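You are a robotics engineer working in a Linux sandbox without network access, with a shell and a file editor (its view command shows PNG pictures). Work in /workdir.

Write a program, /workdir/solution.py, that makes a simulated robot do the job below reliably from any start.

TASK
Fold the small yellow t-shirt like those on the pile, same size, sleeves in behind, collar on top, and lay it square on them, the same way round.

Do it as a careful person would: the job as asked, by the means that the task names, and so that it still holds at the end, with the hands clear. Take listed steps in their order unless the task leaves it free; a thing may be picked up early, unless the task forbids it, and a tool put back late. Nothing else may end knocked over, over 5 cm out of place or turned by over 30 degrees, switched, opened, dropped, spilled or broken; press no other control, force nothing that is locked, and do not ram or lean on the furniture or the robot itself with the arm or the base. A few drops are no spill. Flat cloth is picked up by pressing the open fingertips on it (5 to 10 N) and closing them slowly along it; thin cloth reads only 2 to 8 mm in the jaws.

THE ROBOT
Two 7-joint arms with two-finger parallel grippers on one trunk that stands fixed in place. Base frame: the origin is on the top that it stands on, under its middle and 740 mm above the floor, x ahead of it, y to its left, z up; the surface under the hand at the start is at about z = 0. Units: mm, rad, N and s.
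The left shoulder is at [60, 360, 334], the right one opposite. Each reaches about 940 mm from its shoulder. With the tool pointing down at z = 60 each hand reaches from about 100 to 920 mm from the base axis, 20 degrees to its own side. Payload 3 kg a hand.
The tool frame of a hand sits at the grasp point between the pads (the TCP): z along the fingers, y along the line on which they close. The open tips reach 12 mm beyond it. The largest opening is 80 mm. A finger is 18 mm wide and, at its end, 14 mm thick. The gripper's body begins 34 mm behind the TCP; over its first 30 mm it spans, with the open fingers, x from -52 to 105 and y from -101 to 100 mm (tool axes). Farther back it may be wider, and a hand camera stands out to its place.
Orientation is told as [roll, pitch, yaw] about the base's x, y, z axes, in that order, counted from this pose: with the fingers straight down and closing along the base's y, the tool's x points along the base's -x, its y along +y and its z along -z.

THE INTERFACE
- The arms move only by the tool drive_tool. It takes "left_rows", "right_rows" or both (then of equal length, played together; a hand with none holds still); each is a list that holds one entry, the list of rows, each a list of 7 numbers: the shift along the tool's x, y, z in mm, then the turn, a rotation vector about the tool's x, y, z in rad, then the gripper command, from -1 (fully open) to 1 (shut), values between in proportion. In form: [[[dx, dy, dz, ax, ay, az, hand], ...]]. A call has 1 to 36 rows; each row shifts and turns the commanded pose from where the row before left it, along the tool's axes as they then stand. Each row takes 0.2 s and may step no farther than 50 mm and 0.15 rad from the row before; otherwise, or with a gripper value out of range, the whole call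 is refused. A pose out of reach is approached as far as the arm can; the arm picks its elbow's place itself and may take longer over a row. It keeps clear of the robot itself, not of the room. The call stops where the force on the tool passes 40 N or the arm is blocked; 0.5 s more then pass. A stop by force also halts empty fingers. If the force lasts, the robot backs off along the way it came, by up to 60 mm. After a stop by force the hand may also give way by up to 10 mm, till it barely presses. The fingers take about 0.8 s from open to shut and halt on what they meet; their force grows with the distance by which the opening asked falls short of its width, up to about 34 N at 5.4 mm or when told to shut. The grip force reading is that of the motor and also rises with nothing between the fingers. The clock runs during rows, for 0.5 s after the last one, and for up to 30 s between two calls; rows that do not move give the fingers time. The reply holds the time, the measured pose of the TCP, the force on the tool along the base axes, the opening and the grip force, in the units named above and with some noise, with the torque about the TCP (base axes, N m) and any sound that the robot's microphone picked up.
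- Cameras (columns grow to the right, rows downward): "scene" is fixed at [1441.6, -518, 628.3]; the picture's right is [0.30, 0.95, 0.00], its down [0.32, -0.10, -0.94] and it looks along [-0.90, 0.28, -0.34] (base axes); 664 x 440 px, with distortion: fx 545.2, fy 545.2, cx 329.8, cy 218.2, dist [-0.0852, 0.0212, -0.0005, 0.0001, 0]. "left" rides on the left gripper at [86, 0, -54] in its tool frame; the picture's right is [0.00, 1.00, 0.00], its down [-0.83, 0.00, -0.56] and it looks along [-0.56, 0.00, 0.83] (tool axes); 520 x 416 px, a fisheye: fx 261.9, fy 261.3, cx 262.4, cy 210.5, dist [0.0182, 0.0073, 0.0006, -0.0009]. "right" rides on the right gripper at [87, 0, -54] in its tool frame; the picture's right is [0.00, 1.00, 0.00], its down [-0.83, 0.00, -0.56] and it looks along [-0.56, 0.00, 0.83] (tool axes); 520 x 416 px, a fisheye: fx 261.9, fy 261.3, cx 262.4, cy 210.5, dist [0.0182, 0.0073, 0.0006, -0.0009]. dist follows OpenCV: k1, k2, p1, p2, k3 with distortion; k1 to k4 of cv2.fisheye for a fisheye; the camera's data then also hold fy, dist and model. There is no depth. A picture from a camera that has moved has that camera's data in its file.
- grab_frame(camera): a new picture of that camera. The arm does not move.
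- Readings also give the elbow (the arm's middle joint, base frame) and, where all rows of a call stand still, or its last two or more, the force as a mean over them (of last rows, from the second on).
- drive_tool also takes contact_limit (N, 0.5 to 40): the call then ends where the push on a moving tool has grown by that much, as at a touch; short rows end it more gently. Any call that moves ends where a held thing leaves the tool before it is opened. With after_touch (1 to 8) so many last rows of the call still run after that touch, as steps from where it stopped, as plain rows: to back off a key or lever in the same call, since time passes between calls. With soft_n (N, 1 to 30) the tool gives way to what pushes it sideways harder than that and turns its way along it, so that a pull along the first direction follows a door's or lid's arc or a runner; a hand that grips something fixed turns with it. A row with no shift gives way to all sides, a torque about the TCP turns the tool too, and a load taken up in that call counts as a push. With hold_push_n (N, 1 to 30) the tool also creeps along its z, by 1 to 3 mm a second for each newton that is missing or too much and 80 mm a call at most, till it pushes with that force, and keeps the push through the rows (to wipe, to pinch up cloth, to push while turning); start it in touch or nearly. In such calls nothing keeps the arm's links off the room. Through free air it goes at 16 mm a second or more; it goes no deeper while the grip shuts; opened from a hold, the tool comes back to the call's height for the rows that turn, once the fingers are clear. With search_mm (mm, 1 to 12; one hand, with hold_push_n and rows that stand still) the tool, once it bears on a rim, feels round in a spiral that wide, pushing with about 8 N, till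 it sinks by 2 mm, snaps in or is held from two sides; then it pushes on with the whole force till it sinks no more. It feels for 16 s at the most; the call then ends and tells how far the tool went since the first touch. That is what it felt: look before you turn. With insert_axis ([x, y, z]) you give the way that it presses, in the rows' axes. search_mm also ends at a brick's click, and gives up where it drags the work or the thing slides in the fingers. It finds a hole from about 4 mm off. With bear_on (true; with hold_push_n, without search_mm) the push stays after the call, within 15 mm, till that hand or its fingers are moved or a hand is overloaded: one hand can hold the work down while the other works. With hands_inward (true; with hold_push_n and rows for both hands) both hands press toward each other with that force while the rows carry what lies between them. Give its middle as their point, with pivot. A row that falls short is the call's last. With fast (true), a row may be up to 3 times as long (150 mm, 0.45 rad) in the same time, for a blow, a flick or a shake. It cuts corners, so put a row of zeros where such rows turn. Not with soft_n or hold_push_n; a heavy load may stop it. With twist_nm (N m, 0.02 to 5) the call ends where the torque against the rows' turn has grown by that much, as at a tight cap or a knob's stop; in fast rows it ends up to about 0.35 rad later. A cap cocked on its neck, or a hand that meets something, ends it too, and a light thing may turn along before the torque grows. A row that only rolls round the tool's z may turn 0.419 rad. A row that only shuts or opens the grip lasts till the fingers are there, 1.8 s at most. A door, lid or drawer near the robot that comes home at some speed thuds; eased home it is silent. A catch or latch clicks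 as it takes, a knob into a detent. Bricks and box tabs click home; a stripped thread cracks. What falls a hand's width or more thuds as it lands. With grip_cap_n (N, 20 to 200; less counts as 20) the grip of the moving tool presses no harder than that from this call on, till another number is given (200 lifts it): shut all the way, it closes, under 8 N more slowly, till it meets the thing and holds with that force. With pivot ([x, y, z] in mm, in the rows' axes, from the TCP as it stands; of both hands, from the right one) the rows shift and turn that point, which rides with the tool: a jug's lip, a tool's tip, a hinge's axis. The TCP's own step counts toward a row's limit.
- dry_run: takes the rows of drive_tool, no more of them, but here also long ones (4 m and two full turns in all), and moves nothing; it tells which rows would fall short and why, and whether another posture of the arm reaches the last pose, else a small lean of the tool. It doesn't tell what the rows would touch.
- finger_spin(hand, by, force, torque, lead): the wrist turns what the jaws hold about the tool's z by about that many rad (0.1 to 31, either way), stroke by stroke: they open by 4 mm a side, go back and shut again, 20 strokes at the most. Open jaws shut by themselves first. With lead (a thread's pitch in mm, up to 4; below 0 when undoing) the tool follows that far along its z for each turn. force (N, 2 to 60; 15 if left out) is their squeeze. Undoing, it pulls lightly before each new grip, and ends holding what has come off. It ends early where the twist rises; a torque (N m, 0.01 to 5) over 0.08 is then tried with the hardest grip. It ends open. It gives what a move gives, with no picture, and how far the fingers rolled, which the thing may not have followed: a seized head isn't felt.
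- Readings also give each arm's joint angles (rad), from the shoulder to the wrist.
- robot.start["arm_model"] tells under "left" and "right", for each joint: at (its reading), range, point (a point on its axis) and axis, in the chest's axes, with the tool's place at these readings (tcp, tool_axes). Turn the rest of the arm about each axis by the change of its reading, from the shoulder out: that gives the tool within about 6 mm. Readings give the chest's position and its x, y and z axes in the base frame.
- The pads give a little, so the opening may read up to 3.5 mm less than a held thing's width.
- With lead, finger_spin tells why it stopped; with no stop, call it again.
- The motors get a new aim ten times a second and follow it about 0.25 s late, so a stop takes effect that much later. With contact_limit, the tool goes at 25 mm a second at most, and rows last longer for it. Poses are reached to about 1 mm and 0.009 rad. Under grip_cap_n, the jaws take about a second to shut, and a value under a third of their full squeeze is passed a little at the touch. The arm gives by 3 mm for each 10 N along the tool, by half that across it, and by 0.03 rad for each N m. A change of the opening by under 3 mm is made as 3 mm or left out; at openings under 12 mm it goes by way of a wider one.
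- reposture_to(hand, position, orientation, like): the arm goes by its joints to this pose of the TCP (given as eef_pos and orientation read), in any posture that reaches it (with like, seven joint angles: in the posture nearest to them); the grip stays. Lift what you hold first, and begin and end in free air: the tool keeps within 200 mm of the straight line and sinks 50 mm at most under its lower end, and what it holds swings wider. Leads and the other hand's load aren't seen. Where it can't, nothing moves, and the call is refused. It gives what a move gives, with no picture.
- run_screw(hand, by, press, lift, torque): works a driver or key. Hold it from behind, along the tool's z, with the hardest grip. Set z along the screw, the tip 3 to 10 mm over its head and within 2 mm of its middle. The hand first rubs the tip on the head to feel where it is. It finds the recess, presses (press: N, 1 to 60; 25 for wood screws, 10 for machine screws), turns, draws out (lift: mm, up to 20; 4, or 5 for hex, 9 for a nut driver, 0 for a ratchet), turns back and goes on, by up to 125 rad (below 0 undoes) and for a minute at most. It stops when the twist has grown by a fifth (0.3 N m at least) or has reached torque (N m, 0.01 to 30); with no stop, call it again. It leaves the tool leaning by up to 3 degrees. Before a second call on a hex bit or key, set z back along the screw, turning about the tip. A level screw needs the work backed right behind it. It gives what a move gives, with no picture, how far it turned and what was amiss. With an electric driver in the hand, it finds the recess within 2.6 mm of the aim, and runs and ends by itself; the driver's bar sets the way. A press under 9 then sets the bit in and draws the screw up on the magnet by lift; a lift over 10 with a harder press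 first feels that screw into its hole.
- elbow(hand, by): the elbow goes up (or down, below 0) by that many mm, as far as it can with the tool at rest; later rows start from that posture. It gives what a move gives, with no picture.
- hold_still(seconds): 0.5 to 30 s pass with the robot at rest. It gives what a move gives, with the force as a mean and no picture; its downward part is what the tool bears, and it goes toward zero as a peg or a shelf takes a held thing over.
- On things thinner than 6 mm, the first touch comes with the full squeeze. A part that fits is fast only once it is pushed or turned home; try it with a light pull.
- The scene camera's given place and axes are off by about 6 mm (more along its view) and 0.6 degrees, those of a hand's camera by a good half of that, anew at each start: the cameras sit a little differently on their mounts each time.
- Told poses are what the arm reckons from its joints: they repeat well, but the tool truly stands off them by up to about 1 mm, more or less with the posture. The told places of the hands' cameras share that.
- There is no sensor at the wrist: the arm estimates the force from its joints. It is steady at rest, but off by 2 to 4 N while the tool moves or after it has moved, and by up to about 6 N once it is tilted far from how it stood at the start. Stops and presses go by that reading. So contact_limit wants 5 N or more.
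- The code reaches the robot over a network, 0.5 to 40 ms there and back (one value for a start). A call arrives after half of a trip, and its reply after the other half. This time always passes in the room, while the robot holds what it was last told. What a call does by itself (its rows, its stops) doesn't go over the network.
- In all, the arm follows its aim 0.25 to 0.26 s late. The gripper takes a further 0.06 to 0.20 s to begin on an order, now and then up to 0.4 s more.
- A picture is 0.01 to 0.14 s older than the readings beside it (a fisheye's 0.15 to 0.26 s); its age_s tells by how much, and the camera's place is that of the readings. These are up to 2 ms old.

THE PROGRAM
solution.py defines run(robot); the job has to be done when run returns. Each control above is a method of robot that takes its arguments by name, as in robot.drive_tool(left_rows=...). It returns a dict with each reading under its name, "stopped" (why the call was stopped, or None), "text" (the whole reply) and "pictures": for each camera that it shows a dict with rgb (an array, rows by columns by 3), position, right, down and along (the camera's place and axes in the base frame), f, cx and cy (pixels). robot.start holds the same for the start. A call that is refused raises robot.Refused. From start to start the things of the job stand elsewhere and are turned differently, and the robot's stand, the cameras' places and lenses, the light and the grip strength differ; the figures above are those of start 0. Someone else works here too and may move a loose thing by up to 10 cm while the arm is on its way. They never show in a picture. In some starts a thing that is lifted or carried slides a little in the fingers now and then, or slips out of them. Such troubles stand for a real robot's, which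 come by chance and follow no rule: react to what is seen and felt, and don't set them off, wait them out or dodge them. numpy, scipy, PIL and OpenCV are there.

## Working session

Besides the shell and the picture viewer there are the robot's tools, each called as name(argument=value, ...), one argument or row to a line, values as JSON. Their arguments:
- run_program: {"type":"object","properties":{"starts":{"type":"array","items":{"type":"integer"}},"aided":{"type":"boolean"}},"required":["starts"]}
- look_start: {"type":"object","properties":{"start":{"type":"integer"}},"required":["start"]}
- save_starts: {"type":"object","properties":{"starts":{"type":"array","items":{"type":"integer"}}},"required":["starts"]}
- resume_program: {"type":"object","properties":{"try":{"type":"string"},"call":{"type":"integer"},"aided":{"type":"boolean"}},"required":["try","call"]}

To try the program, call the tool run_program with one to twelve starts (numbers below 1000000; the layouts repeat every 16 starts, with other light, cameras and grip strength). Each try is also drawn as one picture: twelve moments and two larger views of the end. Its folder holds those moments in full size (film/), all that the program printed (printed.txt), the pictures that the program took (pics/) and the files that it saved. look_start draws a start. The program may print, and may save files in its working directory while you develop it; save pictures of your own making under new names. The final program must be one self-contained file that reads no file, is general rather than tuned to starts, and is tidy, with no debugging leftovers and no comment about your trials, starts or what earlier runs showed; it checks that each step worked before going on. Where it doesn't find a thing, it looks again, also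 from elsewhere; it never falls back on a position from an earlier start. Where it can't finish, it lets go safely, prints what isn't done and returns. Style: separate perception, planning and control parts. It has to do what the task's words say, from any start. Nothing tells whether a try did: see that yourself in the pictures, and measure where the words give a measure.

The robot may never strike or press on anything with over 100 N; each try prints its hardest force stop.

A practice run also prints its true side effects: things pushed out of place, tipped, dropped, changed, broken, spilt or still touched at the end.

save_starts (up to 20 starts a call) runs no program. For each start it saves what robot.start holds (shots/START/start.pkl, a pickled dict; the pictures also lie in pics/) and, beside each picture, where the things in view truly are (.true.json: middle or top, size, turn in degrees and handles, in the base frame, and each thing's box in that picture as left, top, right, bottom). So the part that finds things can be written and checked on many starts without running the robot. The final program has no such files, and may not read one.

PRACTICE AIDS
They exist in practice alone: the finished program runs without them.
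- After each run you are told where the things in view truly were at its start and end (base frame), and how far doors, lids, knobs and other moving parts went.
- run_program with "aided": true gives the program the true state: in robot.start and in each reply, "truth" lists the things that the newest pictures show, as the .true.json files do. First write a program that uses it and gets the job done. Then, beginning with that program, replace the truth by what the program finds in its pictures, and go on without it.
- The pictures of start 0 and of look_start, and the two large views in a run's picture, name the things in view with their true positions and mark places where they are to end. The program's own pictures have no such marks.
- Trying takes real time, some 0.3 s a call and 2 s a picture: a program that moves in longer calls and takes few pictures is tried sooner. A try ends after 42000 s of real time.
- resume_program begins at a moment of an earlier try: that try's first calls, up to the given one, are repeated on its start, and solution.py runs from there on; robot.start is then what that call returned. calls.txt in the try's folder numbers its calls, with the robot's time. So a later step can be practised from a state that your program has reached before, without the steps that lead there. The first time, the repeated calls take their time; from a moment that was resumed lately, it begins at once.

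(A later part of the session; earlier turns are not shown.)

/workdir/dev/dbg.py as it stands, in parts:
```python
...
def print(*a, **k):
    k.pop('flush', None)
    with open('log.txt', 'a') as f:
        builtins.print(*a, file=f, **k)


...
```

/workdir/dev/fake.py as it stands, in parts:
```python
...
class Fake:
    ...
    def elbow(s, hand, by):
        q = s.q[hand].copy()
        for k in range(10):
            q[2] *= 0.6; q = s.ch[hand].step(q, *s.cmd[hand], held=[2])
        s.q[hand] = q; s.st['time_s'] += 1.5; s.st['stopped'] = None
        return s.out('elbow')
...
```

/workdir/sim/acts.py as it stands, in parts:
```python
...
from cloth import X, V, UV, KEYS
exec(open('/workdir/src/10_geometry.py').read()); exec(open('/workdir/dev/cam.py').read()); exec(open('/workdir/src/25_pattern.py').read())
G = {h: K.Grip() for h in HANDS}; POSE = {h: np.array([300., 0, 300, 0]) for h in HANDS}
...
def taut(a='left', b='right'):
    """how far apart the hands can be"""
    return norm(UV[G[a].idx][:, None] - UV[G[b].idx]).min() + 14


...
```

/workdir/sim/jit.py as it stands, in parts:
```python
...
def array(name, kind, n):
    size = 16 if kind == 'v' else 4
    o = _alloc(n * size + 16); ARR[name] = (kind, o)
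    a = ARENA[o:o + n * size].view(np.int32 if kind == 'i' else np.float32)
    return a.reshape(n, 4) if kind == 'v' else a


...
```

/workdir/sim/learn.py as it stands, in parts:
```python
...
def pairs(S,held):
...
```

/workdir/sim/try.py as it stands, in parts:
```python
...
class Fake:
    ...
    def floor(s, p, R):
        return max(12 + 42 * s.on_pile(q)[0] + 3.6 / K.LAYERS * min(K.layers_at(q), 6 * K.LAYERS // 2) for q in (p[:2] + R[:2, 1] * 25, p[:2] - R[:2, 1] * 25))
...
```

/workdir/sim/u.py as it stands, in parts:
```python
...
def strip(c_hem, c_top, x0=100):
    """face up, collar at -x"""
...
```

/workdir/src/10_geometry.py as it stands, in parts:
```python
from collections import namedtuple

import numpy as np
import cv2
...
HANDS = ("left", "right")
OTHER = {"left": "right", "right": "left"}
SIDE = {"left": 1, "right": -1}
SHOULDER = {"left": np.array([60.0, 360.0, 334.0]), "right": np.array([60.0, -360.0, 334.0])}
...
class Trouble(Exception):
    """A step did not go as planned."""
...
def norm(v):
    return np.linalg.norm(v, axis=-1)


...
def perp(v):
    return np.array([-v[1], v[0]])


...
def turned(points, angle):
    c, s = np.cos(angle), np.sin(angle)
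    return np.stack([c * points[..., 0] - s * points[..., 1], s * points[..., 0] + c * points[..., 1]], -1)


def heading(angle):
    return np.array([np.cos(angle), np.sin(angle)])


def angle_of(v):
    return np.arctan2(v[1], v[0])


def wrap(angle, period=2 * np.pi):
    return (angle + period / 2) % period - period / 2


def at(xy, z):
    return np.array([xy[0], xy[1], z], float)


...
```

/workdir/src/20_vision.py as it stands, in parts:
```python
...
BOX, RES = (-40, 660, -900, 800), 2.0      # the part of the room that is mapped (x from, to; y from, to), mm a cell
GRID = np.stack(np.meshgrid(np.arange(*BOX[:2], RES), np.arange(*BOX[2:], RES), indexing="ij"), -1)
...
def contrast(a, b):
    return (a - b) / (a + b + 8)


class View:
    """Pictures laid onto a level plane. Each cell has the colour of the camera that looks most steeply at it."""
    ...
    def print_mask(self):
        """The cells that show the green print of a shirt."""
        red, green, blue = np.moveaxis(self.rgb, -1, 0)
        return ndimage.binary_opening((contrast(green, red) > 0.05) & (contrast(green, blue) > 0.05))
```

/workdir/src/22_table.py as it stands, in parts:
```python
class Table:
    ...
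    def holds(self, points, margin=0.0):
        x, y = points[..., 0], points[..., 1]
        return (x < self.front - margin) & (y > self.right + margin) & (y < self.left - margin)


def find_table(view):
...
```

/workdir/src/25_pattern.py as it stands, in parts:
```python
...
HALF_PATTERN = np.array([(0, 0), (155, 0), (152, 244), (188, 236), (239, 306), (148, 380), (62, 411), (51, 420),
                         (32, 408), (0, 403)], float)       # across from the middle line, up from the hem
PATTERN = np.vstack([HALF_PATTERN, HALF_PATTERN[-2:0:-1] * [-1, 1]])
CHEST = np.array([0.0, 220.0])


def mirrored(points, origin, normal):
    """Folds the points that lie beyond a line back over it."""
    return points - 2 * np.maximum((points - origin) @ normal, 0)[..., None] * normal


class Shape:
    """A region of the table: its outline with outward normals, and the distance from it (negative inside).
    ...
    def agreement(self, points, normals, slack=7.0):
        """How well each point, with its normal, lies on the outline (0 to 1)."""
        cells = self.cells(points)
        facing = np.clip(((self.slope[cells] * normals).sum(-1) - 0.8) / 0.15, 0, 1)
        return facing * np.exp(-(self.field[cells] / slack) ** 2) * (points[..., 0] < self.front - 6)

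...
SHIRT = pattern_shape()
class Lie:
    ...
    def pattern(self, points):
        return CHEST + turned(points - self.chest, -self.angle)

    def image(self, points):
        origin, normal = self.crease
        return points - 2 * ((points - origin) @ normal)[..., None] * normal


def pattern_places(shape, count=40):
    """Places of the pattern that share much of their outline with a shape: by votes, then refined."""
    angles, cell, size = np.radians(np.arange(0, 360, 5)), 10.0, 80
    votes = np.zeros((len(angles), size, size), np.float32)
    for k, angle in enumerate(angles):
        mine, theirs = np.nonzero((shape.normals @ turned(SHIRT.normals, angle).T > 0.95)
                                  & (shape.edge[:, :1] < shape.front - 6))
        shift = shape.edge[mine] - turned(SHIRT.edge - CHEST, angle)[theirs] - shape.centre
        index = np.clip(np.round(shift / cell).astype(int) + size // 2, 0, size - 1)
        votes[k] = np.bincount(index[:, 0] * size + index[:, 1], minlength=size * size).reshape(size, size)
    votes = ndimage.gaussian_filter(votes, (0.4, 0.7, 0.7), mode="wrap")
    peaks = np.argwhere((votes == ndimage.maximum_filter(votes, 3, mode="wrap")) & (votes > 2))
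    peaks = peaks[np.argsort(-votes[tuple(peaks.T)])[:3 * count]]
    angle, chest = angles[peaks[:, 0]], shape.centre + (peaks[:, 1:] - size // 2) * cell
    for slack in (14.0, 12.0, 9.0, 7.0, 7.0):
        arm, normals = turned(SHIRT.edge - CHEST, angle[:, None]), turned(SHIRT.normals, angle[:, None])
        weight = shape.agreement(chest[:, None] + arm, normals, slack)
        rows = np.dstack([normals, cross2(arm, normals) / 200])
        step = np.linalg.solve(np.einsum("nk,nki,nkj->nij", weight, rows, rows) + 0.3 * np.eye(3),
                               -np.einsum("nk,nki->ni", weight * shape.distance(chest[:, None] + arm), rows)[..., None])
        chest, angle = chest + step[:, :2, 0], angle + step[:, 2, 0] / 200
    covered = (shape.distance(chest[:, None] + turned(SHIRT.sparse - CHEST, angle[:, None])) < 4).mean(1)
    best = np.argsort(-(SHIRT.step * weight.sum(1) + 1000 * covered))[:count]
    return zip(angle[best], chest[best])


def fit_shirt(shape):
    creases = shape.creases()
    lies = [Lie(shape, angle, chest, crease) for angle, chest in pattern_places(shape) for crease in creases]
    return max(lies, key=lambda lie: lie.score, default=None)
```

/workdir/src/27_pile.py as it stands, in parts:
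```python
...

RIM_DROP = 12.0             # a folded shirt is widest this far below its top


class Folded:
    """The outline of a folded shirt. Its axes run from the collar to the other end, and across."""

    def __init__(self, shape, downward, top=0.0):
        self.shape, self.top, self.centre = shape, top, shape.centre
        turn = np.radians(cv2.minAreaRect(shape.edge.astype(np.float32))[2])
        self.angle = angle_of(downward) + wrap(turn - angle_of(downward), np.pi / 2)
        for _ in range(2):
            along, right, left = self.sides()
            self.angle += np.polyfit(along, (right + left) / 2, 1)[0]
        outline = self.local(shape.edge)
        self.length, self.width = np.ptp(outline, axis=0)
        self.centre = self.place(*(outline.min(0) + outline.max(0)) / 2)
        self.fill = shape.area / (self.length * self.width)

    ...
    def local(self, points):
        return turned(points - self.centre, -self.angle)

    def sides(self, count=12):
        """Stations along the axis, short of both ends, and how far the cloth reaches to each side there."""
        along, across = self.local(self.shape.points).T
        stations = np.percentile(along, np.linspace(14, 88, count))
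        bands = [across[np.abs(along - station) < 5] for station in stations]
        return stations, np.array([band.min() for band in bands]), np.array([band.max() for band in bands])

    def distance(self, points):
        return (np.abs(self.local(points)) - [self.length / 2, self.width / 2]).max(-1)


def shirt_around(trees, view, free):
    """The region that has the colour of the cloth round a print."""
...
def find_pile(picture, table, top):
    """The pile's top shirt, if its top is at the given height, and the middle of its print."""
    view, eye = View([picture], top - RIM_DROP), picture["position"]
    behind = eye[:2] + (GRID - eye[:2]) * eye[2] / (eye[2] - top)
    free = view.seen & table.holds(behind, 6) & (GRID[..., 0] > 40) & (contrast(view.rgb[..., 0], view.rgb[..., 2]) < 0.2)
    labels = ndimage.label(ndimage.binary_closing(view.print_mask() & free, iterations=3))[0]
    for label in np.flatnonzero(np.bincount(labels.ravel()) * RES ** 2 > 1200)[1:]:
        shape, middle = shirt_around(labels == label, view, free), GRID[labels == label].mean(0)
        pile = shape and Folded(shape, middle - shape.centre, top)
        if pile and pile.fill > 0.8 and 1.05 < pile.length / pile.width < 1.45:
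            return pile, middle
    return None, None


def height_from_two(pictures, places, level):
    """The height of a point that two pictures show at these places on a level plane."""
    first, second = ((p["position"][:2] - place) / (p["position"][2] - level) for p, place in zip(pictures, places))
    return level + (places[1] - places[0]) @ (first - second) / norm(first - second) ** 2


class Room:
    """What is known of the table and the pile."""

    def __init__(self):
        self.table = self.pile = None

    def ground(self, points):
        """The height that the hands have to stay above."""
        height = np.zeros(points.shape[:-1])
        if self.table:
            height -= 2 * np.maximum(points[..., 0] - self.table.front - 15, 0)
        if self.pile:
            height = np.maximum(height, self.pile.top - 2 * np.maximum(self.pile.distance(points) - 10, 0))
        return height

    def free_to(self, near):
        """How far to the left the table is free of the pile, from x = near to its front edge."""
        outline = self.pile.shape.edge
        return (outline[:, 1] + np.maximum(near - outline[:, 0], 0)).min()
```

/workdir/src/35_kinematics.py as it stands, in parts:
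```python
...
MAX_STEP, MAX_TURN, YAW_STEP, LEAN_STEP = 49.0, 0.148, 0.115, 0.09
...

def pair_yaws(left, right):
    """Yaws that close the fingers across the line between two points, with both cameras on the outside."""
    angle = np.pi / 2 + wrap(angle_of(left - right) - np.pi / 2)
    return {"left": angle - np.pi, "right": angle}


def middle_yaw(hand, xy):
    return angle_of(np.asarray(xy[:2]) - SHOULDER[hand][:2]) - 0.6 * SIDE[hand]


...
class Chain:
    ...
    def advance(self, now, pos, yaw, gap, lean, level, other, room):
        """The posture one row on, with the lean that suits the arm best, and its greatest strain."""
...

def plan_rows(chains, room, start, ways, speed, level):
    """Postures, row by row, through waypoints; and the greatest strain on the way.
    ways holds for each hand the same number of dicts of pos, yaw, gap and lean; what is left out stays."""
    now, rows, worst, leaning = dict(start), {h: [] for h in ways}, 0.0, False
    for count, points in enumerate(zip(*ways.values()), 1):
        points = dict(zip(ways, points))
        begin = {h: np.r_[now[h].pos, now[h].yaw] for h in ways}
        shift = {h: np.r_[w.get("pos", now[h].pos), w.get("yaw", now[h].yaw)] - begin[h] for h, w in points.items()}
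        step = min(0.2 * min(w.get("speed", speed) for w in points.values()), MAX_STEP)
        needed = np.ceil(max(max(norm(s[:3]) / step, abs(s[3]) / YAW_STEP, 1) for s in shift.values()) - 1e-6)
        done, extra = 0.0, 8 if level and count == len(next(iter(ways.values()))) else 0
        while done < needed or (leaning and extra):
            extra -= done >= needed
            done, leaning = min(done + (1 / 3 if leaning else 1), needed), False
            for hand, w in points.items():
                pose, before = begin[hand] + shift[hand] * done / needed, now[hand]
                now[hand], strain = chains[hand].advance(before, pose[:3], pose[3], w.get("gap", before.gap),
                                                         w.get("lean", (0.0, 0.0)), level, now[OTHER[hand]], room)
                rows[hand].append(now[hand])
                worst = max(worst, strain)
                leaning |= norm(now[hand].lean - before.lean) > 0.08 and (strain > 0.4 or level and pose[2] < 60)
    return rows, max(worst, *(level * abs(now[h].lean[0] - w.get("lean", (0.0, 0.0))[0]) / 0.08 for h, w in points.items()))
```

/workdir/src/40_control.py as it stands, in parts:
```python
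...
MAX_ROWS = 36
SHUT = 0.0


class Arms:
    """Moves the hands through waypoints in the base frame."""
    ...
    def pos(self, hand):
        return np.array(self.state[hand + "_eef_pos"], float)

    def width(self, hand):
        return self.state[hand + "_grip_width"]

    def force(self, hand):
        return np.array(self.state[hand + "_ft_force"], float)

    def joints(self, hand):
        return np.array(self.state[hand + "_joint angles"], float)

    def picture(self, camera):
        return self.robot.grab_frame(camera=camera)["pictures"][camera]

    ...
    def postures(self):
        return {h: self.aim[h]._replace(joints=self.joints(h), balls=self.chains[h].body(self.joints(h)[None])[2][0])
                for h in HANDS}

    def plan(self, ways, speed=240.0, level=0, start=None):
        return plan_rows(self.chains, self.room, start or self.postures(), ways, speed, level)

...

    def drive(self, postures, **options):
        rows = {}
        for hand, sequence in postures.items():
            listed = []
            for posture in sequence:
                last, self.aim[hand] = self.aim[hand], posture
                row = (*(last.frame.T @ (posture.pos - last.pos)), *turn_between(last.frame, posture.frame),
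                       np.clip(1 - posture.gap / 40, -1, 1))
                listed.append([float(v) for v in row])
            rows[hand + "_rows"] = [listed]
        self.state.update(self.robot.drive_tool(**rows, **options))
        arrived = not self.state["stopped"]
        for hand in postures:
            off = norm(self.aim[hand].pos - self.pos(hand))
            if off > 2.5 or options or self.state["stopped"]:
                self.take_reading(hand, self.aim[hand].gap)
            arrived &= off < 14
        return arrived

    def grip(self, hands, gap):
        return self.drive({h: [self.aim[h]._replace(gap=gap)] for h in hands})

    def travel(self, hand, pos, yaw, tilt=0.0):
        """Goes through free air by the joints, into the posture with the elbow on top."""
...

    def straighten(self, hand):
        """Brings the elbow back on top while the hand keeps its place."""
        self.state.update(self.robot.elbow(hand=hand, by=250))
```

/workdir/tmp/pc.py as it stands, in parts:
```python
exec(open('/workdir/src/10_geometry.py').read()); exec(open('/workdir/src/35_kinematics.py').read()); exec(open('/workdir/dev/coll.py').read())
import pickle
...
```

```bash
cd /workdir && python3 - <<'E'
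import re
s=open('src/25_pattern.py').read()
old='''        return points - 2 * ((points - origin) @ normal)[..., None] * normal

'''
new='''        return points - 2 * ((points - origin) @ normal)[..., None] * normal

    def clearance(self, pattern_points):
        """How far points of the pattern lie from the cloth on the other side of the crease (negative: upon it)."""
        return SHIRT.distance(self.pattern(self.image(self.spread(pattern_points))))

    def locate(self, mark):
        """Where a mark of the pattern lies, by the outline round it, and how well that outline fits (0 to 1).
        A mark that lies upon other cloth has no fit."""
        origin, normal = self.crease
        beyond = (self.spread(mark) - origin) @ normal
        place = mirrored(self.spread(mark), origin, normal)
        weights = np.exp(-(norm(SHIRT.edge - mark) / 90) ** 2) * (self.edge[:, 0] < self.shape.front - 10)
        weights *= (self.beyond * beyond > 0) & (self.clearance(SHIRT.edge) > -6)
        if weights.sum() < 7 or abs(beyond) > 22 > self.clearance(mark):
            return place, 0.0
        angles = np.radians(np.arange(-20, 21, 4))[:, None, None]
        fits = self.shape.agreement(place + SHIFTS[:, None] + turned(self.edge[weights > 0.02] - place, angles),
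                                    turned(self.normals[weights > 0.02], angles), 5.0) @ weights[weights > 0.02] / weights.sum()
        best = np.unravel_index(np.argmax(fits - (norm(SHIFTS) / 100) ** 2 - 0.5 * angles[..., 0] ** 2), fits.shape)
        return place + SHIFTS[best[1]], fits[best]

    def face_up(self, trees):
        """Whether points of the print show where only the part that is not folded back can bear them."""
        here, there = ((np.abs(self.pattern(points) - PRINT_MIDDLE) < PRINT_REACH).all(-1)
                       for points in (trees, self.image(trees)))
        return np.sum(here & ~there) * RES ** 2 >= 150

'''
assert s.count(old)==1
s=s.replace(old,new)
s=s.replace('''CHEST = np.array([0.0, 220.0])
''','''CHEST = np.array([0.0, 220.0])
PRINT_MIDDLE, PRINT_REACH = np.array([0.0, 255.0]), 55.0
SHIFTS = np.mgrid[-36:37:3, -36:37:3].reshape(2, -1).T.astype(float)
''')
open('src/25_pattern.py','w').write(s)

s=open('src/27_pile.py').read()
i=s.index('def height_from_two'); j=s.index('class Room')
s=s[:i]+s[j:]
s=s.replace('''    def distance(self, points):
        return (np.abs(self.local(points)) - [self.length / 2, self.width / 2]).max(-1)
''','''    def bulge(self):
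        """How far the cloth sticks out beyond the usual run of its sides."""
        _, right, left = self.sides()
        return self.width / 2 - min(-np.median(right), np.median(left))

    def collar_offset(self):
        """How far to the side of the axis the notch of the collar lies."""
        along, across = self.local(self.shape.points).T
        stations = np.arange(-66.0, 67.0, 3.0)
        tops = np.array([-along[np.abs(across - station) < 2].min(initial=0) for station in stations])
        offsets = np.arange(-45.0, 46.0)
        rests = tops[:, None] - np.interp(np.abs(stations[:, None] - offsets), *HALF_PATTERN[:4:-1].T)
        return offsets[np.argmin(np.polyfit(stations, rests, 1, full=True)[1])]

    def distance(self, points):
        return (np.abs(self.local(points)) - [self.length / 2, self.width / 2]).max(-1)
''')
s=s.replace('''    def __init__(self, shape, downward, top=0.0):
        self.shape, self.top, self.centre = shape, top, shape.centre
''','''    def __init__(self, shape, downward, trees, top=0.0):
        self.shape, self.trees, self.top, self.centre = shape, trees, top, shape.centre
''')
s=s.replace('''    """The pile's top shirt, if its top is at the given height, and the middle of its print."""''','''    """The pile's top shirt, if its top is at the given height."""''')
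s=s.replace('''        shape, middle = shirt_around(labels == label, view, free), GRID[labels == label].mean(0)
        pile = shape and Folded(shape, middle - shape.centre, top)
        if pile and pile.fill > 0.8 and 1.05 < pile.length / pile.width < 1.45:
            return pile, middle
    return None, None
''','''        shape, trees = shirt_around(labels == label, view, free), GRID[labels == label]
        pile = shape and Folded(shape, trees.mean(0) - shape.centre, trees, top)
        if pile and pile.fill > 0.8 and 1.05 < pile.length / pile.width < 1.45:
            return pile
    return None


def pile_has_moved(pictures, pile):
    """Whether pictures that show the place of the pile's print all miss it there."""
    cells, shares = pile.shape.cells(pile.trees), []
    for view in (View([picture], pile.top) for picture in pictures):
        clear = view.seen[cells] & (contrast(view.rgb[cells][:, 0], view.rgb[cells][:, 2]) < 0.2)
        if clear.mean() > 0.8:
            shares.append(view.print_mask()[cells][clear].mean())
    return max(shares, default=1.0) < 0.35
''')
open('src/27_pile.py','w').write(s)
E
cat > src/28_sighting.py <<'E'


# ---------------------------------------------------------------- perception: the state of the work

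class Sighting:
    """The yellow shirt as a view shows it."""

    def __init__(self, view, mask, table):
        self.view, self.shape = view, Shape(mask, table.front)
        self.trees = GRID[view.print_mask() & mask]
        self.whole = view.seen[self.shape.field < 6].all()

    def folded(self, print_end):
        """Its outline as a folded shirt whose print lies nearer the collar (-1) or nearer the other end (1)."""
        if len(self.trees) * RES ** 2 < 1200:
            return None
        return Folded(self.shape, print_end * (self.trees.mean(0) - self.shape.centre), self.trees)


def sight_shirt(pictures, table, height):
    view = View(pictures, height)
    mask = view.shirt(table)
    return None if mask is None else Sighting(view, mask, table)


def strip_flaws(strip):
    """Measures of the shirt with both sides folded in; each should stay under 1."""
    if not strip:
        return {"the front is not on top": np.inf}
    _, right, left = strip.sides()
    return {"its length is off": abs(strip.length - 412) / 28,
            "its width is off": abs(np.median(left - right) - 175) / 16,
            "it tapers": np.ptp(left - right) / 24,
            "cloth sticks out": strip.bulge() / 11,
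            "the print is off the middle": abs(strip.local(strip.trees.mean(0))[1]) / 15,
            "the collar is off the middle": abs(strip.collar_offset()) / 15}


def final_flaws(shirt, pile):
    """Measures of the shirt on the pile; each should stay under 1."""
    if not shirt:
        return {"the front is not on top": np.inf}
    outline, size = pile.local(shirt.shape.edge), np.array([pile.length, pile.width])
    return {"it is turned against the pile": abs(wrap(shirt.angle - pile.angle)) / 0.12,
            "its size is off": np.abs(np.ptp(outline, axis=0) - size).max() / 24,
            "its edges are off": np.abs(np.abs([outline.min(0), outline.max(0)]) - size / 2).max() / 21,
            "cloth sticks out": shirt.bulge() / 14,
            "it is not square": (1 - shirt.fill) / 0.16,
            "the collar is off the middle": abs(shirt.collar_offset()) / 22}
E
cat > src/30_planning.py <<'E'


# ---------------------------------------------------------------- planning: where to take hold

INSET = 20.0                # how far inside the outline a pinch is set
EDGE_ROOM = 26.0            # ... and how far from the table's edge
FRESH = 70.0                # a new hold differs from the last one by this much
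HEM_MARKS = {(128, 18): 0.0, (108, 16): 0.3, (135, 50): 1.0}            # places in the pattern, and what they cost
SHOULDER_MARKS = {(128, 368): 0.0, (108, 376): 0.3, (200, 310): 1.5}
FOLD_MARKS = ((87, 15), (91, 383))
CARRY_INSET = 30.0


class Grasp:
    """A point for each hand, and the span at which the cloth between them is taut, if that is known."""

    def __init__(self, left, right, taut=None):
        self.points, self.taut = {"left": left, "right": right}, taut
        self.centre, self.span = (left + right) / 2, norm(left - right)
        self.angle = np.pi / 2 + wrap(angle_of(left - right) - np.pi / 2)

    def distance(self, other):
        """How far its newest point lies from the points of another grasp."""
        if not other:
            return np.inf
        return max(min(norm(mine - theirs) for theirs in other.points.values()) for mine in self.points.values())


def corners(shape):
    """Places to pinch at the tips of an outline, with the sharpness of each."""
    sharpness = shape.sharpness()
    rank = sharpness.copy()
    rank[cv2.convexHull(shape.edge.astype(np.float32), returnPoints=False)[:, 0]] += 0.1
    tips, places = [], []
    for i in np.argsort(-rank):
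        if rank[i] > 0.14 and all(norm(shape.edge[i] - shape.edge[j]) > 40 for j in tips):
            tips.append(i)
    limit = shape.front - EDGE_ROOM - 6
    for i in tips:
        point = shape.edge[i] + INSET * shape.inward(shape.edge[i])
        if point[0] <= limit:
            places.append((point, sharpness[i]))
        else:
            rim = shape.edge[np.argmin(norm(shape.edge - point) + 1e4 * (shape.edge[:, 0] > limit))]
            places.append((np.minimum(rim + INSET * shape.inward(rim), [limit, np.inf]), 0.0))
    return places


def opening_grasps(shape, last, chance):
    """Grasps at two tips of a heap, the most promising first: far apart, with all the cloth to one side.
    chance() gives what is added to each rating."""
    places, rated = corners(shape), []
    for (left, sharp_left), (right, sharp_right) in permutations(places, 2):
        grasp = Grasp(left, right)
        if grasp.span >= 110:
            along, across = turned(shape.sparse - grasp.centre, -grasp.angle).T
            side = np.sign(across.mean())
            beyond = np.mean(side * across < -18)
            over = max(-along.min() - grasp.span / 2, 0) + max(along.max() - grasp.span / 2, 0)
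            rated.append((min(grasp.span, 380) / 300 - 3 * beyond - over / 400 + 0.5 * min(sharp_left, sharp_right)
                          + min(grasp.distance(last), 200) / 300 + (0.1 + 0.2 * side) * np.sin(grasp.angle) + chance(), grasp))
    return [grasp for _, grasp in sorted(rated, key=lambda entry: -entry[0])]


def lengthwise_grasps(lie, hem, shoulder, fit):
    """Grasps at a mark on the hem and one on the shoulder, for either side and either hand on the hem.
    Each comes with whether the face that is up will hang towards the robot, and with what it costs."""
    for side in (1, -1):
        marks = np.array([hem, shoulder], float) * [side, 1]
        places, fits = zip(*map(lie.locate, marks))
        length, span = norm(marks[0] - marks[1]), norm(places[0] - places[1])
        if min(fits) >= fit and span < length + 30:
            for left, right in ((0, 1), (1, 0)):
                grasp = Grasp(places[left], places[right], max(length, span) if span > length - 35 else None)
                inward = (CHEST - marks[0]) @ perp(marks[left] - marks[right]) > 0
                yield grasp, inward, 0.4 * left + 0.3 * abs(grasp.angle - np.pi / 2)


def spreading_grasps(lie, face_up):
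    """Grasps along one side of the shirt; first those after which it will lie face up."""
    rated = [(cost + HEM_MARKS[hem] + SHOULDER_MARKS[shoulder] + (inward == face_up), grasp)
             for hem, shoulder in product(HEM_MARKS, SHOULDER_MARKS)
             for grasp, inward, cost in lengthwise_grasps(lie, hem, shoulder, 0.4)]
    return [grasp for _, grasp in sorted(rated, key=lambda entry: entry[0])]


def folding_grasps(lie):
    """Grasps at the ends of a fold line of the shirt that lies face up."""
    rated = [(cost, grasp) for grasp, inward, cost in lengthwise_grasps(lie, *FOLD_MARKS, 0.5) if inward and grasp.taut]
    return [grasp for _, grasp in sorted(rated, key=lambda entry: entry[0])]


def carrying_grasp(strip, pile):
    """The grasp across the strip where it is to be folded in half, through both of its flaps."""
    along = max(pile.length - strip.length / 2, 5)
    stations, right, left = strip.sides()
    return Grasp(strip.place(along, np.interp(along, stations, left) - CARRY_INSET),
                 strip.place(along, np.interp(along, stations, right) + CARRY_INSET))
E
cat > src/32_ways.py <<'E'


# ---------------------------------------------------------------- planning: ways of the hands

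SPEED = 240.0
PINCH_GAP = 44.0
LOOK_HEIGHT = 430.0
LOOK_SPAN = 260.0
ACROSS = np.pi / 2          # the hands stand side by side, the left one on the left
FOLD_BACK = ((221, 190, 0), (156, 165, 0.3), (110, 105, 0.5), (73, 58, 0.6), (31, 36, 0.6), (0, 28, 0.6))
LANDING = ((1.0, 220), (0.88, 183), (0.67, 138), (0.43, 96), (0.19, 58), (0.0, 32))
SPLAY = 0.22

# Both hands: the middle between them, their distance, the direction from the right one to the left one,
# how they tilt about that line, and how much they lean apart beyond their need.
Pair = namedtuple("Pair", "x y z span angle tilt splay speed", defaults=(ACROSS, 0.0, 0.0, SPEED))


def both(*pairs, **more):
    """Waypoints for the two hands. Their fingers close across the line between them; the cameras are outside."""
    steps = [pairs[0]]
    for a, b in zip(pairs, pairs[1:]):
        count = int(abs(b.angle - a.angle) / 0.34) + 1
        steps += [Pair(*values)._replace(speed=b.speed) for values in np.linspace(a, b, count + 1)[1:]]
    return [{h: dict(more, pos=at(p[:2] + SIDE[h] * p.span / 2 * heading(p.angle), p.z), yaw=p.angle - np.pi * (h == "left"),
                     lean=(SIDE[h] * p.tilt, -np.clip((LOOK_SPAN - p.span) / 540, 0, 0.3) - p.splay), speed=p.speed)
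             for h in HANDS} for p in steps]


def looking_way(centre):
    return both(Pair(np.clip(centre[0], 340, 380), np.clip(centre[1], -470, 470), LOOK_HEIGHT, LOOK_SPAN, splay=-0.1),
                gap=PINCH_GAP)


def approaching_way(grasp, room, gap):
    """Down to just above the cloth."""
    way = both(Pair(*grasp.centre, 320, max(grasp.span, 190), (grasp.angle + ACROSS) / 2),
               Pair(*grasp.centre, 150, grasp.span, grasp.angle), gap=gap)
    return way + [{h: dict(way[-1][h], pos=at(point, room.floor(point) + 42)) for h, point in grasp.points.items()}]


def lifting_way(grasp, goal):
    return both(Pair(*grasp.centre, 125, grasp.span, grasp.angle, speed=180), goal)


def spreading_station(room, span):
    """Where along the table the shirt is spread: in front of the trunk, else with a hand to each side of the right arm."""
    free = room.free_to(160) - span / 2 - 50
    return span / 2 - 215 if free > span / 2 - 225 or room.table.right > -580 else min(span / 2 - 490, free)


def folding_station(room):
    return min(-20.0, room.free_to(room.table.front - 235) - 240)


def nearest_x(y, span):
    """How near to the robot two hands can lay cloth down."""
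    offsets = np.abs(np.abs(y + np.array([span, -span]) / 2) - SHOULDER["left"][1])
    return SHOULDER["left"][0] + max(np.sqrt(max(185 ** 2 - offsets.min() ** 2, 0)), 95)


def spreading_ways(room, hung):
    """Ways that lower the hanging shirt past the table's edge and draw it over that edge towards the robot."""
    front, y, span = room.table.front, spreading_station(room, hung.span), hung.span
    for short, low in ((0, 24), (0, 45), (25, 45), (50, 45), (80, 60)):
        back = max(nearest_x(y, span), front - 325) + short
        yield both(Pair(front + 55, y, hung.z - 40, span), Pair(front + 55, y, 290, span), Pair(back + 155, y, 120, span),
                   Pair(back + 50, y, low + 30, span, speed=150), Pair(back, y, low, span, speed=150))


def folding_way(room, hung):
    """Draws the lower side of the hanging shirt onto the table, then lays the front back over it.
    The upper side hangs beyond the fingers and is tucked under on the way down."""
    front, y, span = room.table.front, hung.y, hung.span
    return both(Pair(front + 50, y, 370, span), Pair(front + 50, y, 230, span),
                *(Pair(front - 40 - back, y, z, span, tilt=tilt, speed=130 if tilt else SPEED) for back, z, tilt in FOLD_BACK))


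def carrying_ways(grasp, pile):
    """Ways that lift the strip by its middle, so that it folds in half, and bring it in front of the pile."""
    x, y = grasp.centre
    for far in (480, 440, 520):
        yield both(Pair(x, y, 70, grasp.span, grasp.angle, speed=140),
                   Pair(x + 30, y + 40, pile.top + 240, grasp.span, grasp.angle, 0.0, SPLAY, 140),
                   Pair(far, min(y + 140, pile.centre[1]), pile.top + 250, grasp.span, ACROSS, 0.2, SPLAY),
                   Pair(far, pile.centre[1], pile.top + 260, grasp.span, pile.angle + ACROSS, 0.4, SPLAY))


def landing_ways(span, pile):
    """Ways that set the hem down at the pile's collar and lay both halves down from there."""
    end = pile.length / 2 - 6
    for begin in (-105, -85, -65):
        yield both(Pair(*pile.centre, pile.top + 260, span, pile.angle + ACROSS, 0.6, SPLAY, 200),
                   *(Pair(*pile.place(end + share * (begin - end)), pile.top + z, span, pile.angle + ACROSS, 0.7, SPLAY, 110)
                     for share, z in LANDING))


def trailing_way(room, hand):
    """Lays the shirt that hangs from one hand along the table, with the other hand high beside it."""
    x, y = room.table.front - 160, np.clip(room.free_to(200) - 230, -200, 0)
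    way = both(*(Pair(x, y + SIDE[hand] * (along - LOOK_SPAN / 2), 420, LOOK_SPAN) for along in (-170, 60, 170)))
    for step, z in zip(way, (420, 150, 45)):
        step[hand]["pos"][2] = z
        step[OTHER[hand]]["pos"][2] = max(z, 240)
    return way
E
python3 - <<'E'
s=open('/workdir/src/10_geometry.py').read()
s=s.replace("from collections import namedtuple\n","from collections import namedtuple\nfrom itertools import permutations, product\n")
open('/workdir/src/10_geometry.py','w').write(s)
s=open('/workdir/src/27_pile.py').read()
s=s.replace('''    def free_to(self, near):''','''    def floor(self, point):
        return self.pile.top if self.pile.distance(point) < 0 else 0.0

    def firm(self, point):
        """Whether both open fingertips find the same firm ground round a point."""
        return self.table.holds(point, EDGE_ROOM) and not -12 < self.pile.distance(point) < 45

    def free_to(self, near):''')
s=s.replace('''RIM_DROP = 12.0             # a folded shirt is widest this far below its top
''','''RIM_DROP = 12.0             # a folded shirt is widest this far below its top
EDGE_ROOM = 24.0            # a pinch keeps this far from the table's edge
''')
open('/workdir/src/27_pile.py','w').write(s)
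s=open('/workdir/src/30_planning.py').read()
s=s.replace("EDGE_ROOM = 26.0            # ... and how far from the table's edge\n","")
open('/workdir/src/30_planning.py','w').write(s)

s=open('/workdir/src/35_kinematics.py').read()
i=s.index('def pair_yaws'); j=s.index('def middle_yaw'); s=s[:i]+s[j:]
i=s.index('def plan_rows')
s=s[:i]+'''def plan_rows(chains, room, start, way, level):
    """Postures, row by row, through waypoints; and the greatest strain on the way.
    A waypoint gives pos, yaw, gap, lean and speed for each hand that moves; a pose that is left out stays."""
    now, rows, worst, leaning = dict(start), {h: [] for h in way[0]}, 0.0, False
    for points in way:
        begin = {h: np.r_[now[h].pos, now[h].yaw] for h in points}
        shift = {h: np.r_[w.get("pos", now[h].pos), w.get("yaw", now[h].yaw)] - begin[h] for h, w in points.items()}
        step = min(0.2 * min(w.get("speed", SPEED) for w in points.values()), MAX_STEP)
        needed = np.ceil(max(max(norm(s[:3]) / step, abs(s[3]) / YAW_STEP, 1) for s in shift.values()) - 1e-6)
        done, extra = 0.0, 8 if level and points is way[-1] else 0
        while done < needed or (leaning and extra):
            extra -= done >= needed
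            done, leaning = min(done + (1 / 3 if leaning else 1), needed), False
            for hand, w in points.items():
                pose, before = begin[hand] + shift[hand] * done / needed, now[hand]
                now[hand], strain = chains[hand].advance(before, pose[:3], pose[3], w.get("gap", before.gap),
                                                         w.get("lean", (0.0, 0.0)), level, now[OTHER[hand]], room)
                rows[hand].append(now[hand])
                worst = max(worst, strain)
                leaning |= norm(now[hand].lean - before.lean) > 0.08 and (strain > 0.4 or level and pose[2] < 60)
    return rows, max(worst, *(level * abs(now[h].lean[0]) / 0.08 for h in rows))
'''
open('/workdir/src/35_kinematics.py','w').write(s)

s=open('/workdir/src/40_control.py').read()
i=s.index('    def plan(self'); j=s.index('    def drive(self')
s=s[:i]+'''    def plan(self, way, level=False):
        return plan_rows(self.chains, self.room, self.postures(), way, level)

    def move(self, *ways, level=False, most=1.25):
        """Plays the first of the ways that is easy, else the easiest. With level, the fingertips end side by side."""
        rows, strain = None, np.inf
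        for way in ways:
            if strain > 0.9:
                rows, strain = min((rows, strain), self.plan(way, level), key=lambda plan: plan[1])
        if strain > most:
            raise Trouble("the arms cannot follow the way safely")
        for first in range(0, max(map(len, rows.values())), MAX_ROWS):
            if not self.drive({h: r[first:first + MAX_ROWS] for h, r in rows.items()}):
                raise Trouble(self.state["stopped"] or "a move fell short")

'''+s[j:]
i=s.index('    def straighten')
s=s[:i]+'''    def touch(self, hand, force):
        """Goes straight down till the fingertips press with that force. Tells whether they do."""
        aim = self.aim[hand]
        self.drive({hand: [aim._replace(pos=at(aim.pos, z)) for z in np.arange(aim.pos[2] - 4, 5, -4)[:MAX_ROWS]]},
                   contact_limit=force)
        return bool(self.state["stopped"])

    def straighten(self, free):
        """Brings elbows that have drifted back on top. Unless the hands are free, they rest meanwhile."""
        for hand, aim in self.aim.items():
            if abs(self.joints(hand)[2]) > 0.35 and not (free and self.travel(hand, aim.pos, aim.yaw, aim.lean[1])):
                self.state.update(self.robot.elbow(hand=hand, by=250))
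'''
s=s.replace('''    def force(self, hand):''','''    def holds(self, hand):
        return self.aim[hand].gap == SHUT and self.width(hand) > THINNEST

    def force(self, hand):''')
s=s.replace("SHUT = 0.0\n","SHUT = 0.0\nTHINNEST = 1.2              # an opening that shows cloth between shut fingers\n")
open('/workdir/src/40_control.py','w').write(s)
E
cat > /workdir/src/45_handling.py <<'E'


# ---------------------------------------------------------------- control: handling cloth

SURVEY_HEIGHT, SURVEY_TILT = 440.0, 0.3
CARRY_GAP = 50.0
FOUR_PLIES = 5.0            # an opening that shows a flap in the fingers too


class Handling:
    """Looks at cloth, pinches and moves it. Raises Trouble where a step falls short."""

    def __init__(self, arms, room):
        self.arms, self.room = arms, room

    def rise(self, height):
        aims = self.arms.aim
        if min(aim.pos[2] for aim in aims.values()) < height - 20:
            self.arms.move([{h: dict(pos=at(aim.pos, max(aim.pos[2], height))) for h, aim in aims.items()}], most=np.inf)

    def overlook(self, places):
        """Brings hands high above places, with their cameras looking straight down."""
        arms = self.arms
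        self.rise(400)
        for hand in 2 * sorted(places, key=lambda h: SIDE[h] * (arms.pos(h)[1] - places[h][1])):
            goal = at(places[hand], SURVEY_HEIGHT)
            if norm(arms.pos(hand) - goal) > 10 or abs(arms.aim[hand].yaw) > 0.1:
                arms.travel(hand, goal, 0.0, SURVEY_TILT)

    def picture_of(self, place):
        """A picture from straight above a place, by the hand on that side."""
        hand = "left" if place[1] > -100 else "right"
        aside = place[1] - SIDE[hand] * max(450, SIDE[hand] * place[1] + 150)
        self.overlook({hand: (place[0] + 110, place[1]), OTHER[hand]: (400, aside)})
        return self.arms.picture(hand)

    def look(self, centre):
        """Both hands' pictures from above a place."""
        way = looking_way(centre)
        if any(norm(self.arms.pos(h) - way[0][h]["pos"]) > 15 for h in HANDS):
            self.arms.move(way, most=2.0)
        self.arms.straighten(free=True)
        return [self.arms.picture(hand) for hand in HANDS]

    def feel_height(self, place):
        """The height of what lies at a place, by a light touch."""
        hand = min(HANDS, key=lambda h: norm(self.arms.pos(h)[:2] - place))
        self.arms.move([{hand: dict(pos=at(place, 130), gap=PINCH_GAP)}], level=True)
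        self.arms.touch(hand, 6)
        height = self.arms.pos(hand)[2] - 11
        self.rise(200)
        return height

    def first_in_reach(self, grasps):
        for grasp in grasps:
            if abs(grasp.angle - ACROSS) < ACROSS + 0.25 and all(map(self.room.firm, grasp.points.values())):
                way = approaching_way(grasp, self.room, PINCH_GAP)
                way.append({h: dict(point, pos=point["pos"] - [0, 0, 18]) for h, point in way[-1].items()})
                if self.arms.plan(way, level=True)[1] < 0.8:
                    return grasp
        return None

    def nip(self, hands, gap, force, deeper):
        """Presses the open fingertips on the cloth and closes them along it."""
        arms = self.arms
        for hand in hands:
            arms.touch(hand, force)
        arms.drive({h: [arms.aim[h]._replace(pos=arms.aim[h].pos - [0, 0, deeper], gap=g) for g in (gap, SHUT)] for h in hands})
        for _ in range(3):
            if max(map(arms.width, hands)) > 18:
                arms.grip(hands, SHUT)

    def pinch(self, grasp, gap=PINCH_GAP, force=6.0, deeper=1.2, least=THINNEST):
        """Takes the cloth with both hands. A hand that has too little in it tries once more."""
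        arms = self.arms
        arms.move(approaching_way(grasp, self.room, gap), level=True)
        self.nip(HANDS, gap, force, deeper)
        missed = [h for h in HANDS if arms.width(h) <= least]
        if missed:
            arms.grip(missed, gap)
            arms.drive({h: [arms.aim[h]._replace(pos=arms.aim[h].pos + [0, 0, 14])] for h in missed})
            self.nip(missed, gap, force + 2, deeper)
        if min(map(arms.width, HANDS)) <= least:
            raise Trouble("the fingers did not get hold of the cloth")

    def carry(self, *ways):
        """Moves cloth that both hands hold."""
        self.arms.move(*ways)
        if not all(map(self.arms.holds, HANDS)):
            raise Trouble("the cloth slipped out of the fingers")

    def let_go(self, away=(0, 0), gap=PINCH_GAP):
        """Opens the fingers and draws them out of the cloth."""
        aims = self.arms.aim.items()
        self.arms.move([{h: dict(gap=gap, lean=aim.lean) for h, aim in aims},
                        {h: dict(pos=aim.pos + at(away, 24), lean=aim.lean, speed=110) for h, aim in aims},
                        {h: dict(pos=aim.pos + at(away, 120), lean=(0, aim.lean[1])) for h, aim in aims}], most=np.inf)

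    def stretch(self, hung):
        """Draws the hands apart till the cloth between them pulls. Gives their pose when it is just taut."""
        pulls = []
        while hung.span < 470:
            hung = hung._replace(span=hung.span + 26)
            self.carry(both(hung))
            pulls.append(self.arms.force("right")[1] - self.arms.force("left")[1])
            gain = pulls[-1] - np.clip(np.median(pulls[:-1] or [0]), -2, 2)
            if gain > 5:
                return hung._replace(span=max(hung.span - 22 - 2.2 * gain, 150))
        return hung._replace(span=hung.span - 20)

    def spread(self, grasp):
        """Lets the shirt hang from two points and lays it out on the table."""
        self.pinch(grasp)
        hung = Pair(self.room.table.front - 85, spreading_station(self.room, 370), 400 if grasp.taut else 480,
                    grasp.taut + 4 if grasp.taut else max(grasp.span, 170))
        self.carry(lifting_way(grasp, hung))
        self.carry(*spreading_ways(self.room, hung if grasp.taut else self.stretch(hung)))
        laid = Grasp(*(self.arms.pos(h)[:2] for h in HANDS))
        self.let_go()
        return laid

    def fold_sides(self, grasp):
        """Folds both sides of the shirt, with the sleeves, in behind its front."""
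        self.pinch(grasp)
        hung = Pair(self.room.table.front - 85, folding_station(self.room), 400, grasp.taut)
        self.carry(lifting_way(grasp, hung))
        self.carry(folding_way(self.room, hung))
        laid = Grasp(*(self.arms.pos(h)[:2] for h in HANDS))
        self.let_go((25, 0), gap=30)
        return laid

    def stack(self, grasp):
        """Folds the strip in half by lifting it at its middle, and lays it on the pile."""
        arms, pile = self.arms, self.room.pile
        self.pinch(grasp, CARRY_GAP, force=7.0, deeper=1.8, least=FOUR_PLIES)
        self.carry(*carrying_ways(grasp, pile))
        arms.straighten(free=False)
        if pile_has_moved([arms.picture(hand) for hand in HANDS], pile):
            raise Trouble("the pile has been moved")
        self.carry(*landing_ways(grasp.span, pile))
        self.let_go(28 * heading(pile.angle), gap=30)

    def put_down(self):
        """Lays whatever the hands still hold on the table, and lets go."""
        arms = self.arms
        hand = max(HANDS, key=lambda h: arms.holds(h) * arms.width(h))
        try:
            if arms.holds(hand) and arms.pos(hand)[2] > 100:
                way = trailing_way(self.room, hand)
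                self.rise(330)
                arms.move(way[:1], most=2.0)
                arms.grip([OTHER[hand]], PINCH_GAP)
                arms.move(way[1:], most=2.0)
        finally:
            self.let_go()
E
cat > /workdir/src/50_task.py <<'E'


# ---------------------------------------------------------------- the task

MAX_STEPS = 36
MAX_STACKINGS = 4
USUAL_PILE_HEIGHT = 40.0    # till it has been felt


class Lost(Exception):
    """Something that the job needs cannot be found."""


class Job:
    """Looks at the shirt again and again, and each time takes the step that its state calls for."""

    def __init__(self, robot):
        self.room = Room()
        self.arms = Arms(robot, self.room)
        self.hands = Handling(self.arms, self.room)
        self.random = np.random.default_rng(1)
        self.place = None           # where the shirt is expected
        self.last = None            # where it was last held
        self.sides_folded = False
        self.blind_steps = self.foldings = self.stackings = 0
        self.undone = ["the shirt is not folded and not on the pile"]

    def survey(self):
        """Finds the table, the pile and its height, and roughly the shirt."""
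        room = self.room
        for x, y in ((400, 315), (460, 380), (420, 220)):
            self.hands.overlook({h: (x, y * SIDE[h]) for h in HANDS})
            pictures = [self.arms.picture(hand) for hand in HANDS]
            room.table = find_table(View(pictures))
            if room.table:
                break
        else:
            raise Lost("the table was not found")
        shirt = sight_shirt(pictures, room.table, 20)
        self.place = shirt.shape.centre if shirt else np.array([340.0, 0.0])
        piles = [find_pile(picture, room.table, USUAL_PILE_HEIGHT) for picture in pictures]
        room.pile = piles[0] or piles[1] or self.seek_pile([], USUAL_PILE_HEIGHT)

    def seek_pile(self, likely, top):
        for place in likely + [(300, y) for y in (250, 500, 0, -250, -500)]:
            pile = find_pile(self.hands.picture_of(place), self.room.table, top)
            if pile:
                return pile
        raise Lost("the pile was not found")

    def measure_pile(self):
        """Feels how high the pile is and takes a close look at it."""
        room = self.room
        for _ in range(3):
            room.pile = self.seek_pile([room.pile.centre], room.pile.top)
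            top = self.hands.feel_height(room.pile.place(40))
            if top > RIM_DROP:
                room.pile = self.seek_pile([room.pile.centre], top)
                return
        raise Lost("the pile could not be felt")

    def seek_shirt(self):
        height = 10 if self.sides_folded else 4
        for place in [self.place] + [(340, y) for y in (0, -400, 400)]:
            shirt = sight_shirt(self.hands.look(place), self.room.table, height)
            if shirt and not shirt.whole:
                shirt = sight_shirt(self.hands.look(shirt.shape.centre), self.room.table, height)
            if shirt:
                self.place = shirt.shape.centre
                return shirt
        raise Lost("the yellow shirt was not found on the table")

    def step(self):
        """One step towards the folded shirt on the pile."""
        if self.sides_folded:
            self.measure_pile()
        shirt = self.seek_shirt()
        if self.sides_folded:
            self.sides_folded, strip = False, shirt.folded(-1)
            if max(strip_flaws(strip).values()) < 0.9 + 0.1 * self.foldings:
                return self.stack(strip)
        lie = fit_shirt(shirt.shape)
        score = lie.score if lie else 0
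        if score > 350 and lie.face_up(shirt.trees):
            grasp = self.hands.first_in_reach(folding_grasps(lie))
            if grasp:
                return self.fold_sides(grasp)
        return self.spread(shirt, lie if score > 150 else None)

    def spread(self, shirt, lie):
        grasps = spreading_grasps(lie, lie.face_up(shirt.trees)) if lie else []
        grasps += opening_grasps(shirt.shape, self.last, lambda: self.random.normal(0, 0.08 * min(self.blind_steps, 5)))
        grasp = self.hands.first_in_reach(sorted(grasps, key=lambda g: g.distance(self.last) < FRESH))
        if not grasp:
            raise Trouble("no two corners of the shirt are within reach")
        self.blind_steps = 0 if grasp.taut else self.blind_steps + 1
        self.last = grasp
        self.last = self.hands.spread(grasp)
        self.place = self.last.centre

    def fold_sides(self, grasp):
        self.last = self.hands.fold_sides(grasp)
        self.place, self.sides_folded = self.last.centre, True
        self.foldings += 1

    def stack(self, strip):
        pile, self.last = self.room.pile, None
        self.hands.stack(carrying_grasp(strip, pile))
        self.place = pile.centre
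        self.stackings += 1
        shirt = sight_shirt([self.hands.picture_of(pile.centre)], self.room.table, pile.top + RIM_DROP)
        flaws = final_flaws(shirt and shirt.folded(1), pile)
        self.undone = ["the shirt is on the pile, but " + flaw for flaw, measure in flaws.items() if measure > 1]

    def recover(self):
        for _ in range(2):
            try:
                return self.hands.put_down()
            except Trouble as trouble:
                print("While letting go:", trouble)

    def work(self):
        self.survey()
        for _ in range(MAX_STEPS):
            try:
                self.step()
            except Trouble as trouble:
                print("Starting this step anew:", trouble)
                self.recover()
            if not self.undone or self.stackings == MAX_STACKINGS:
                return


def run(robot):
    job = Job(robot)
    try:
        job.work()
    except (Lost, Trouble, robot.Refused) as reason:
        job.undone.append(str(reason))
        job.recover()
    print("Not done: " + "; ".join(job.undone) if job.undone else "The shirt lies folded on the pile.")
E
```

```text
(no output)
```

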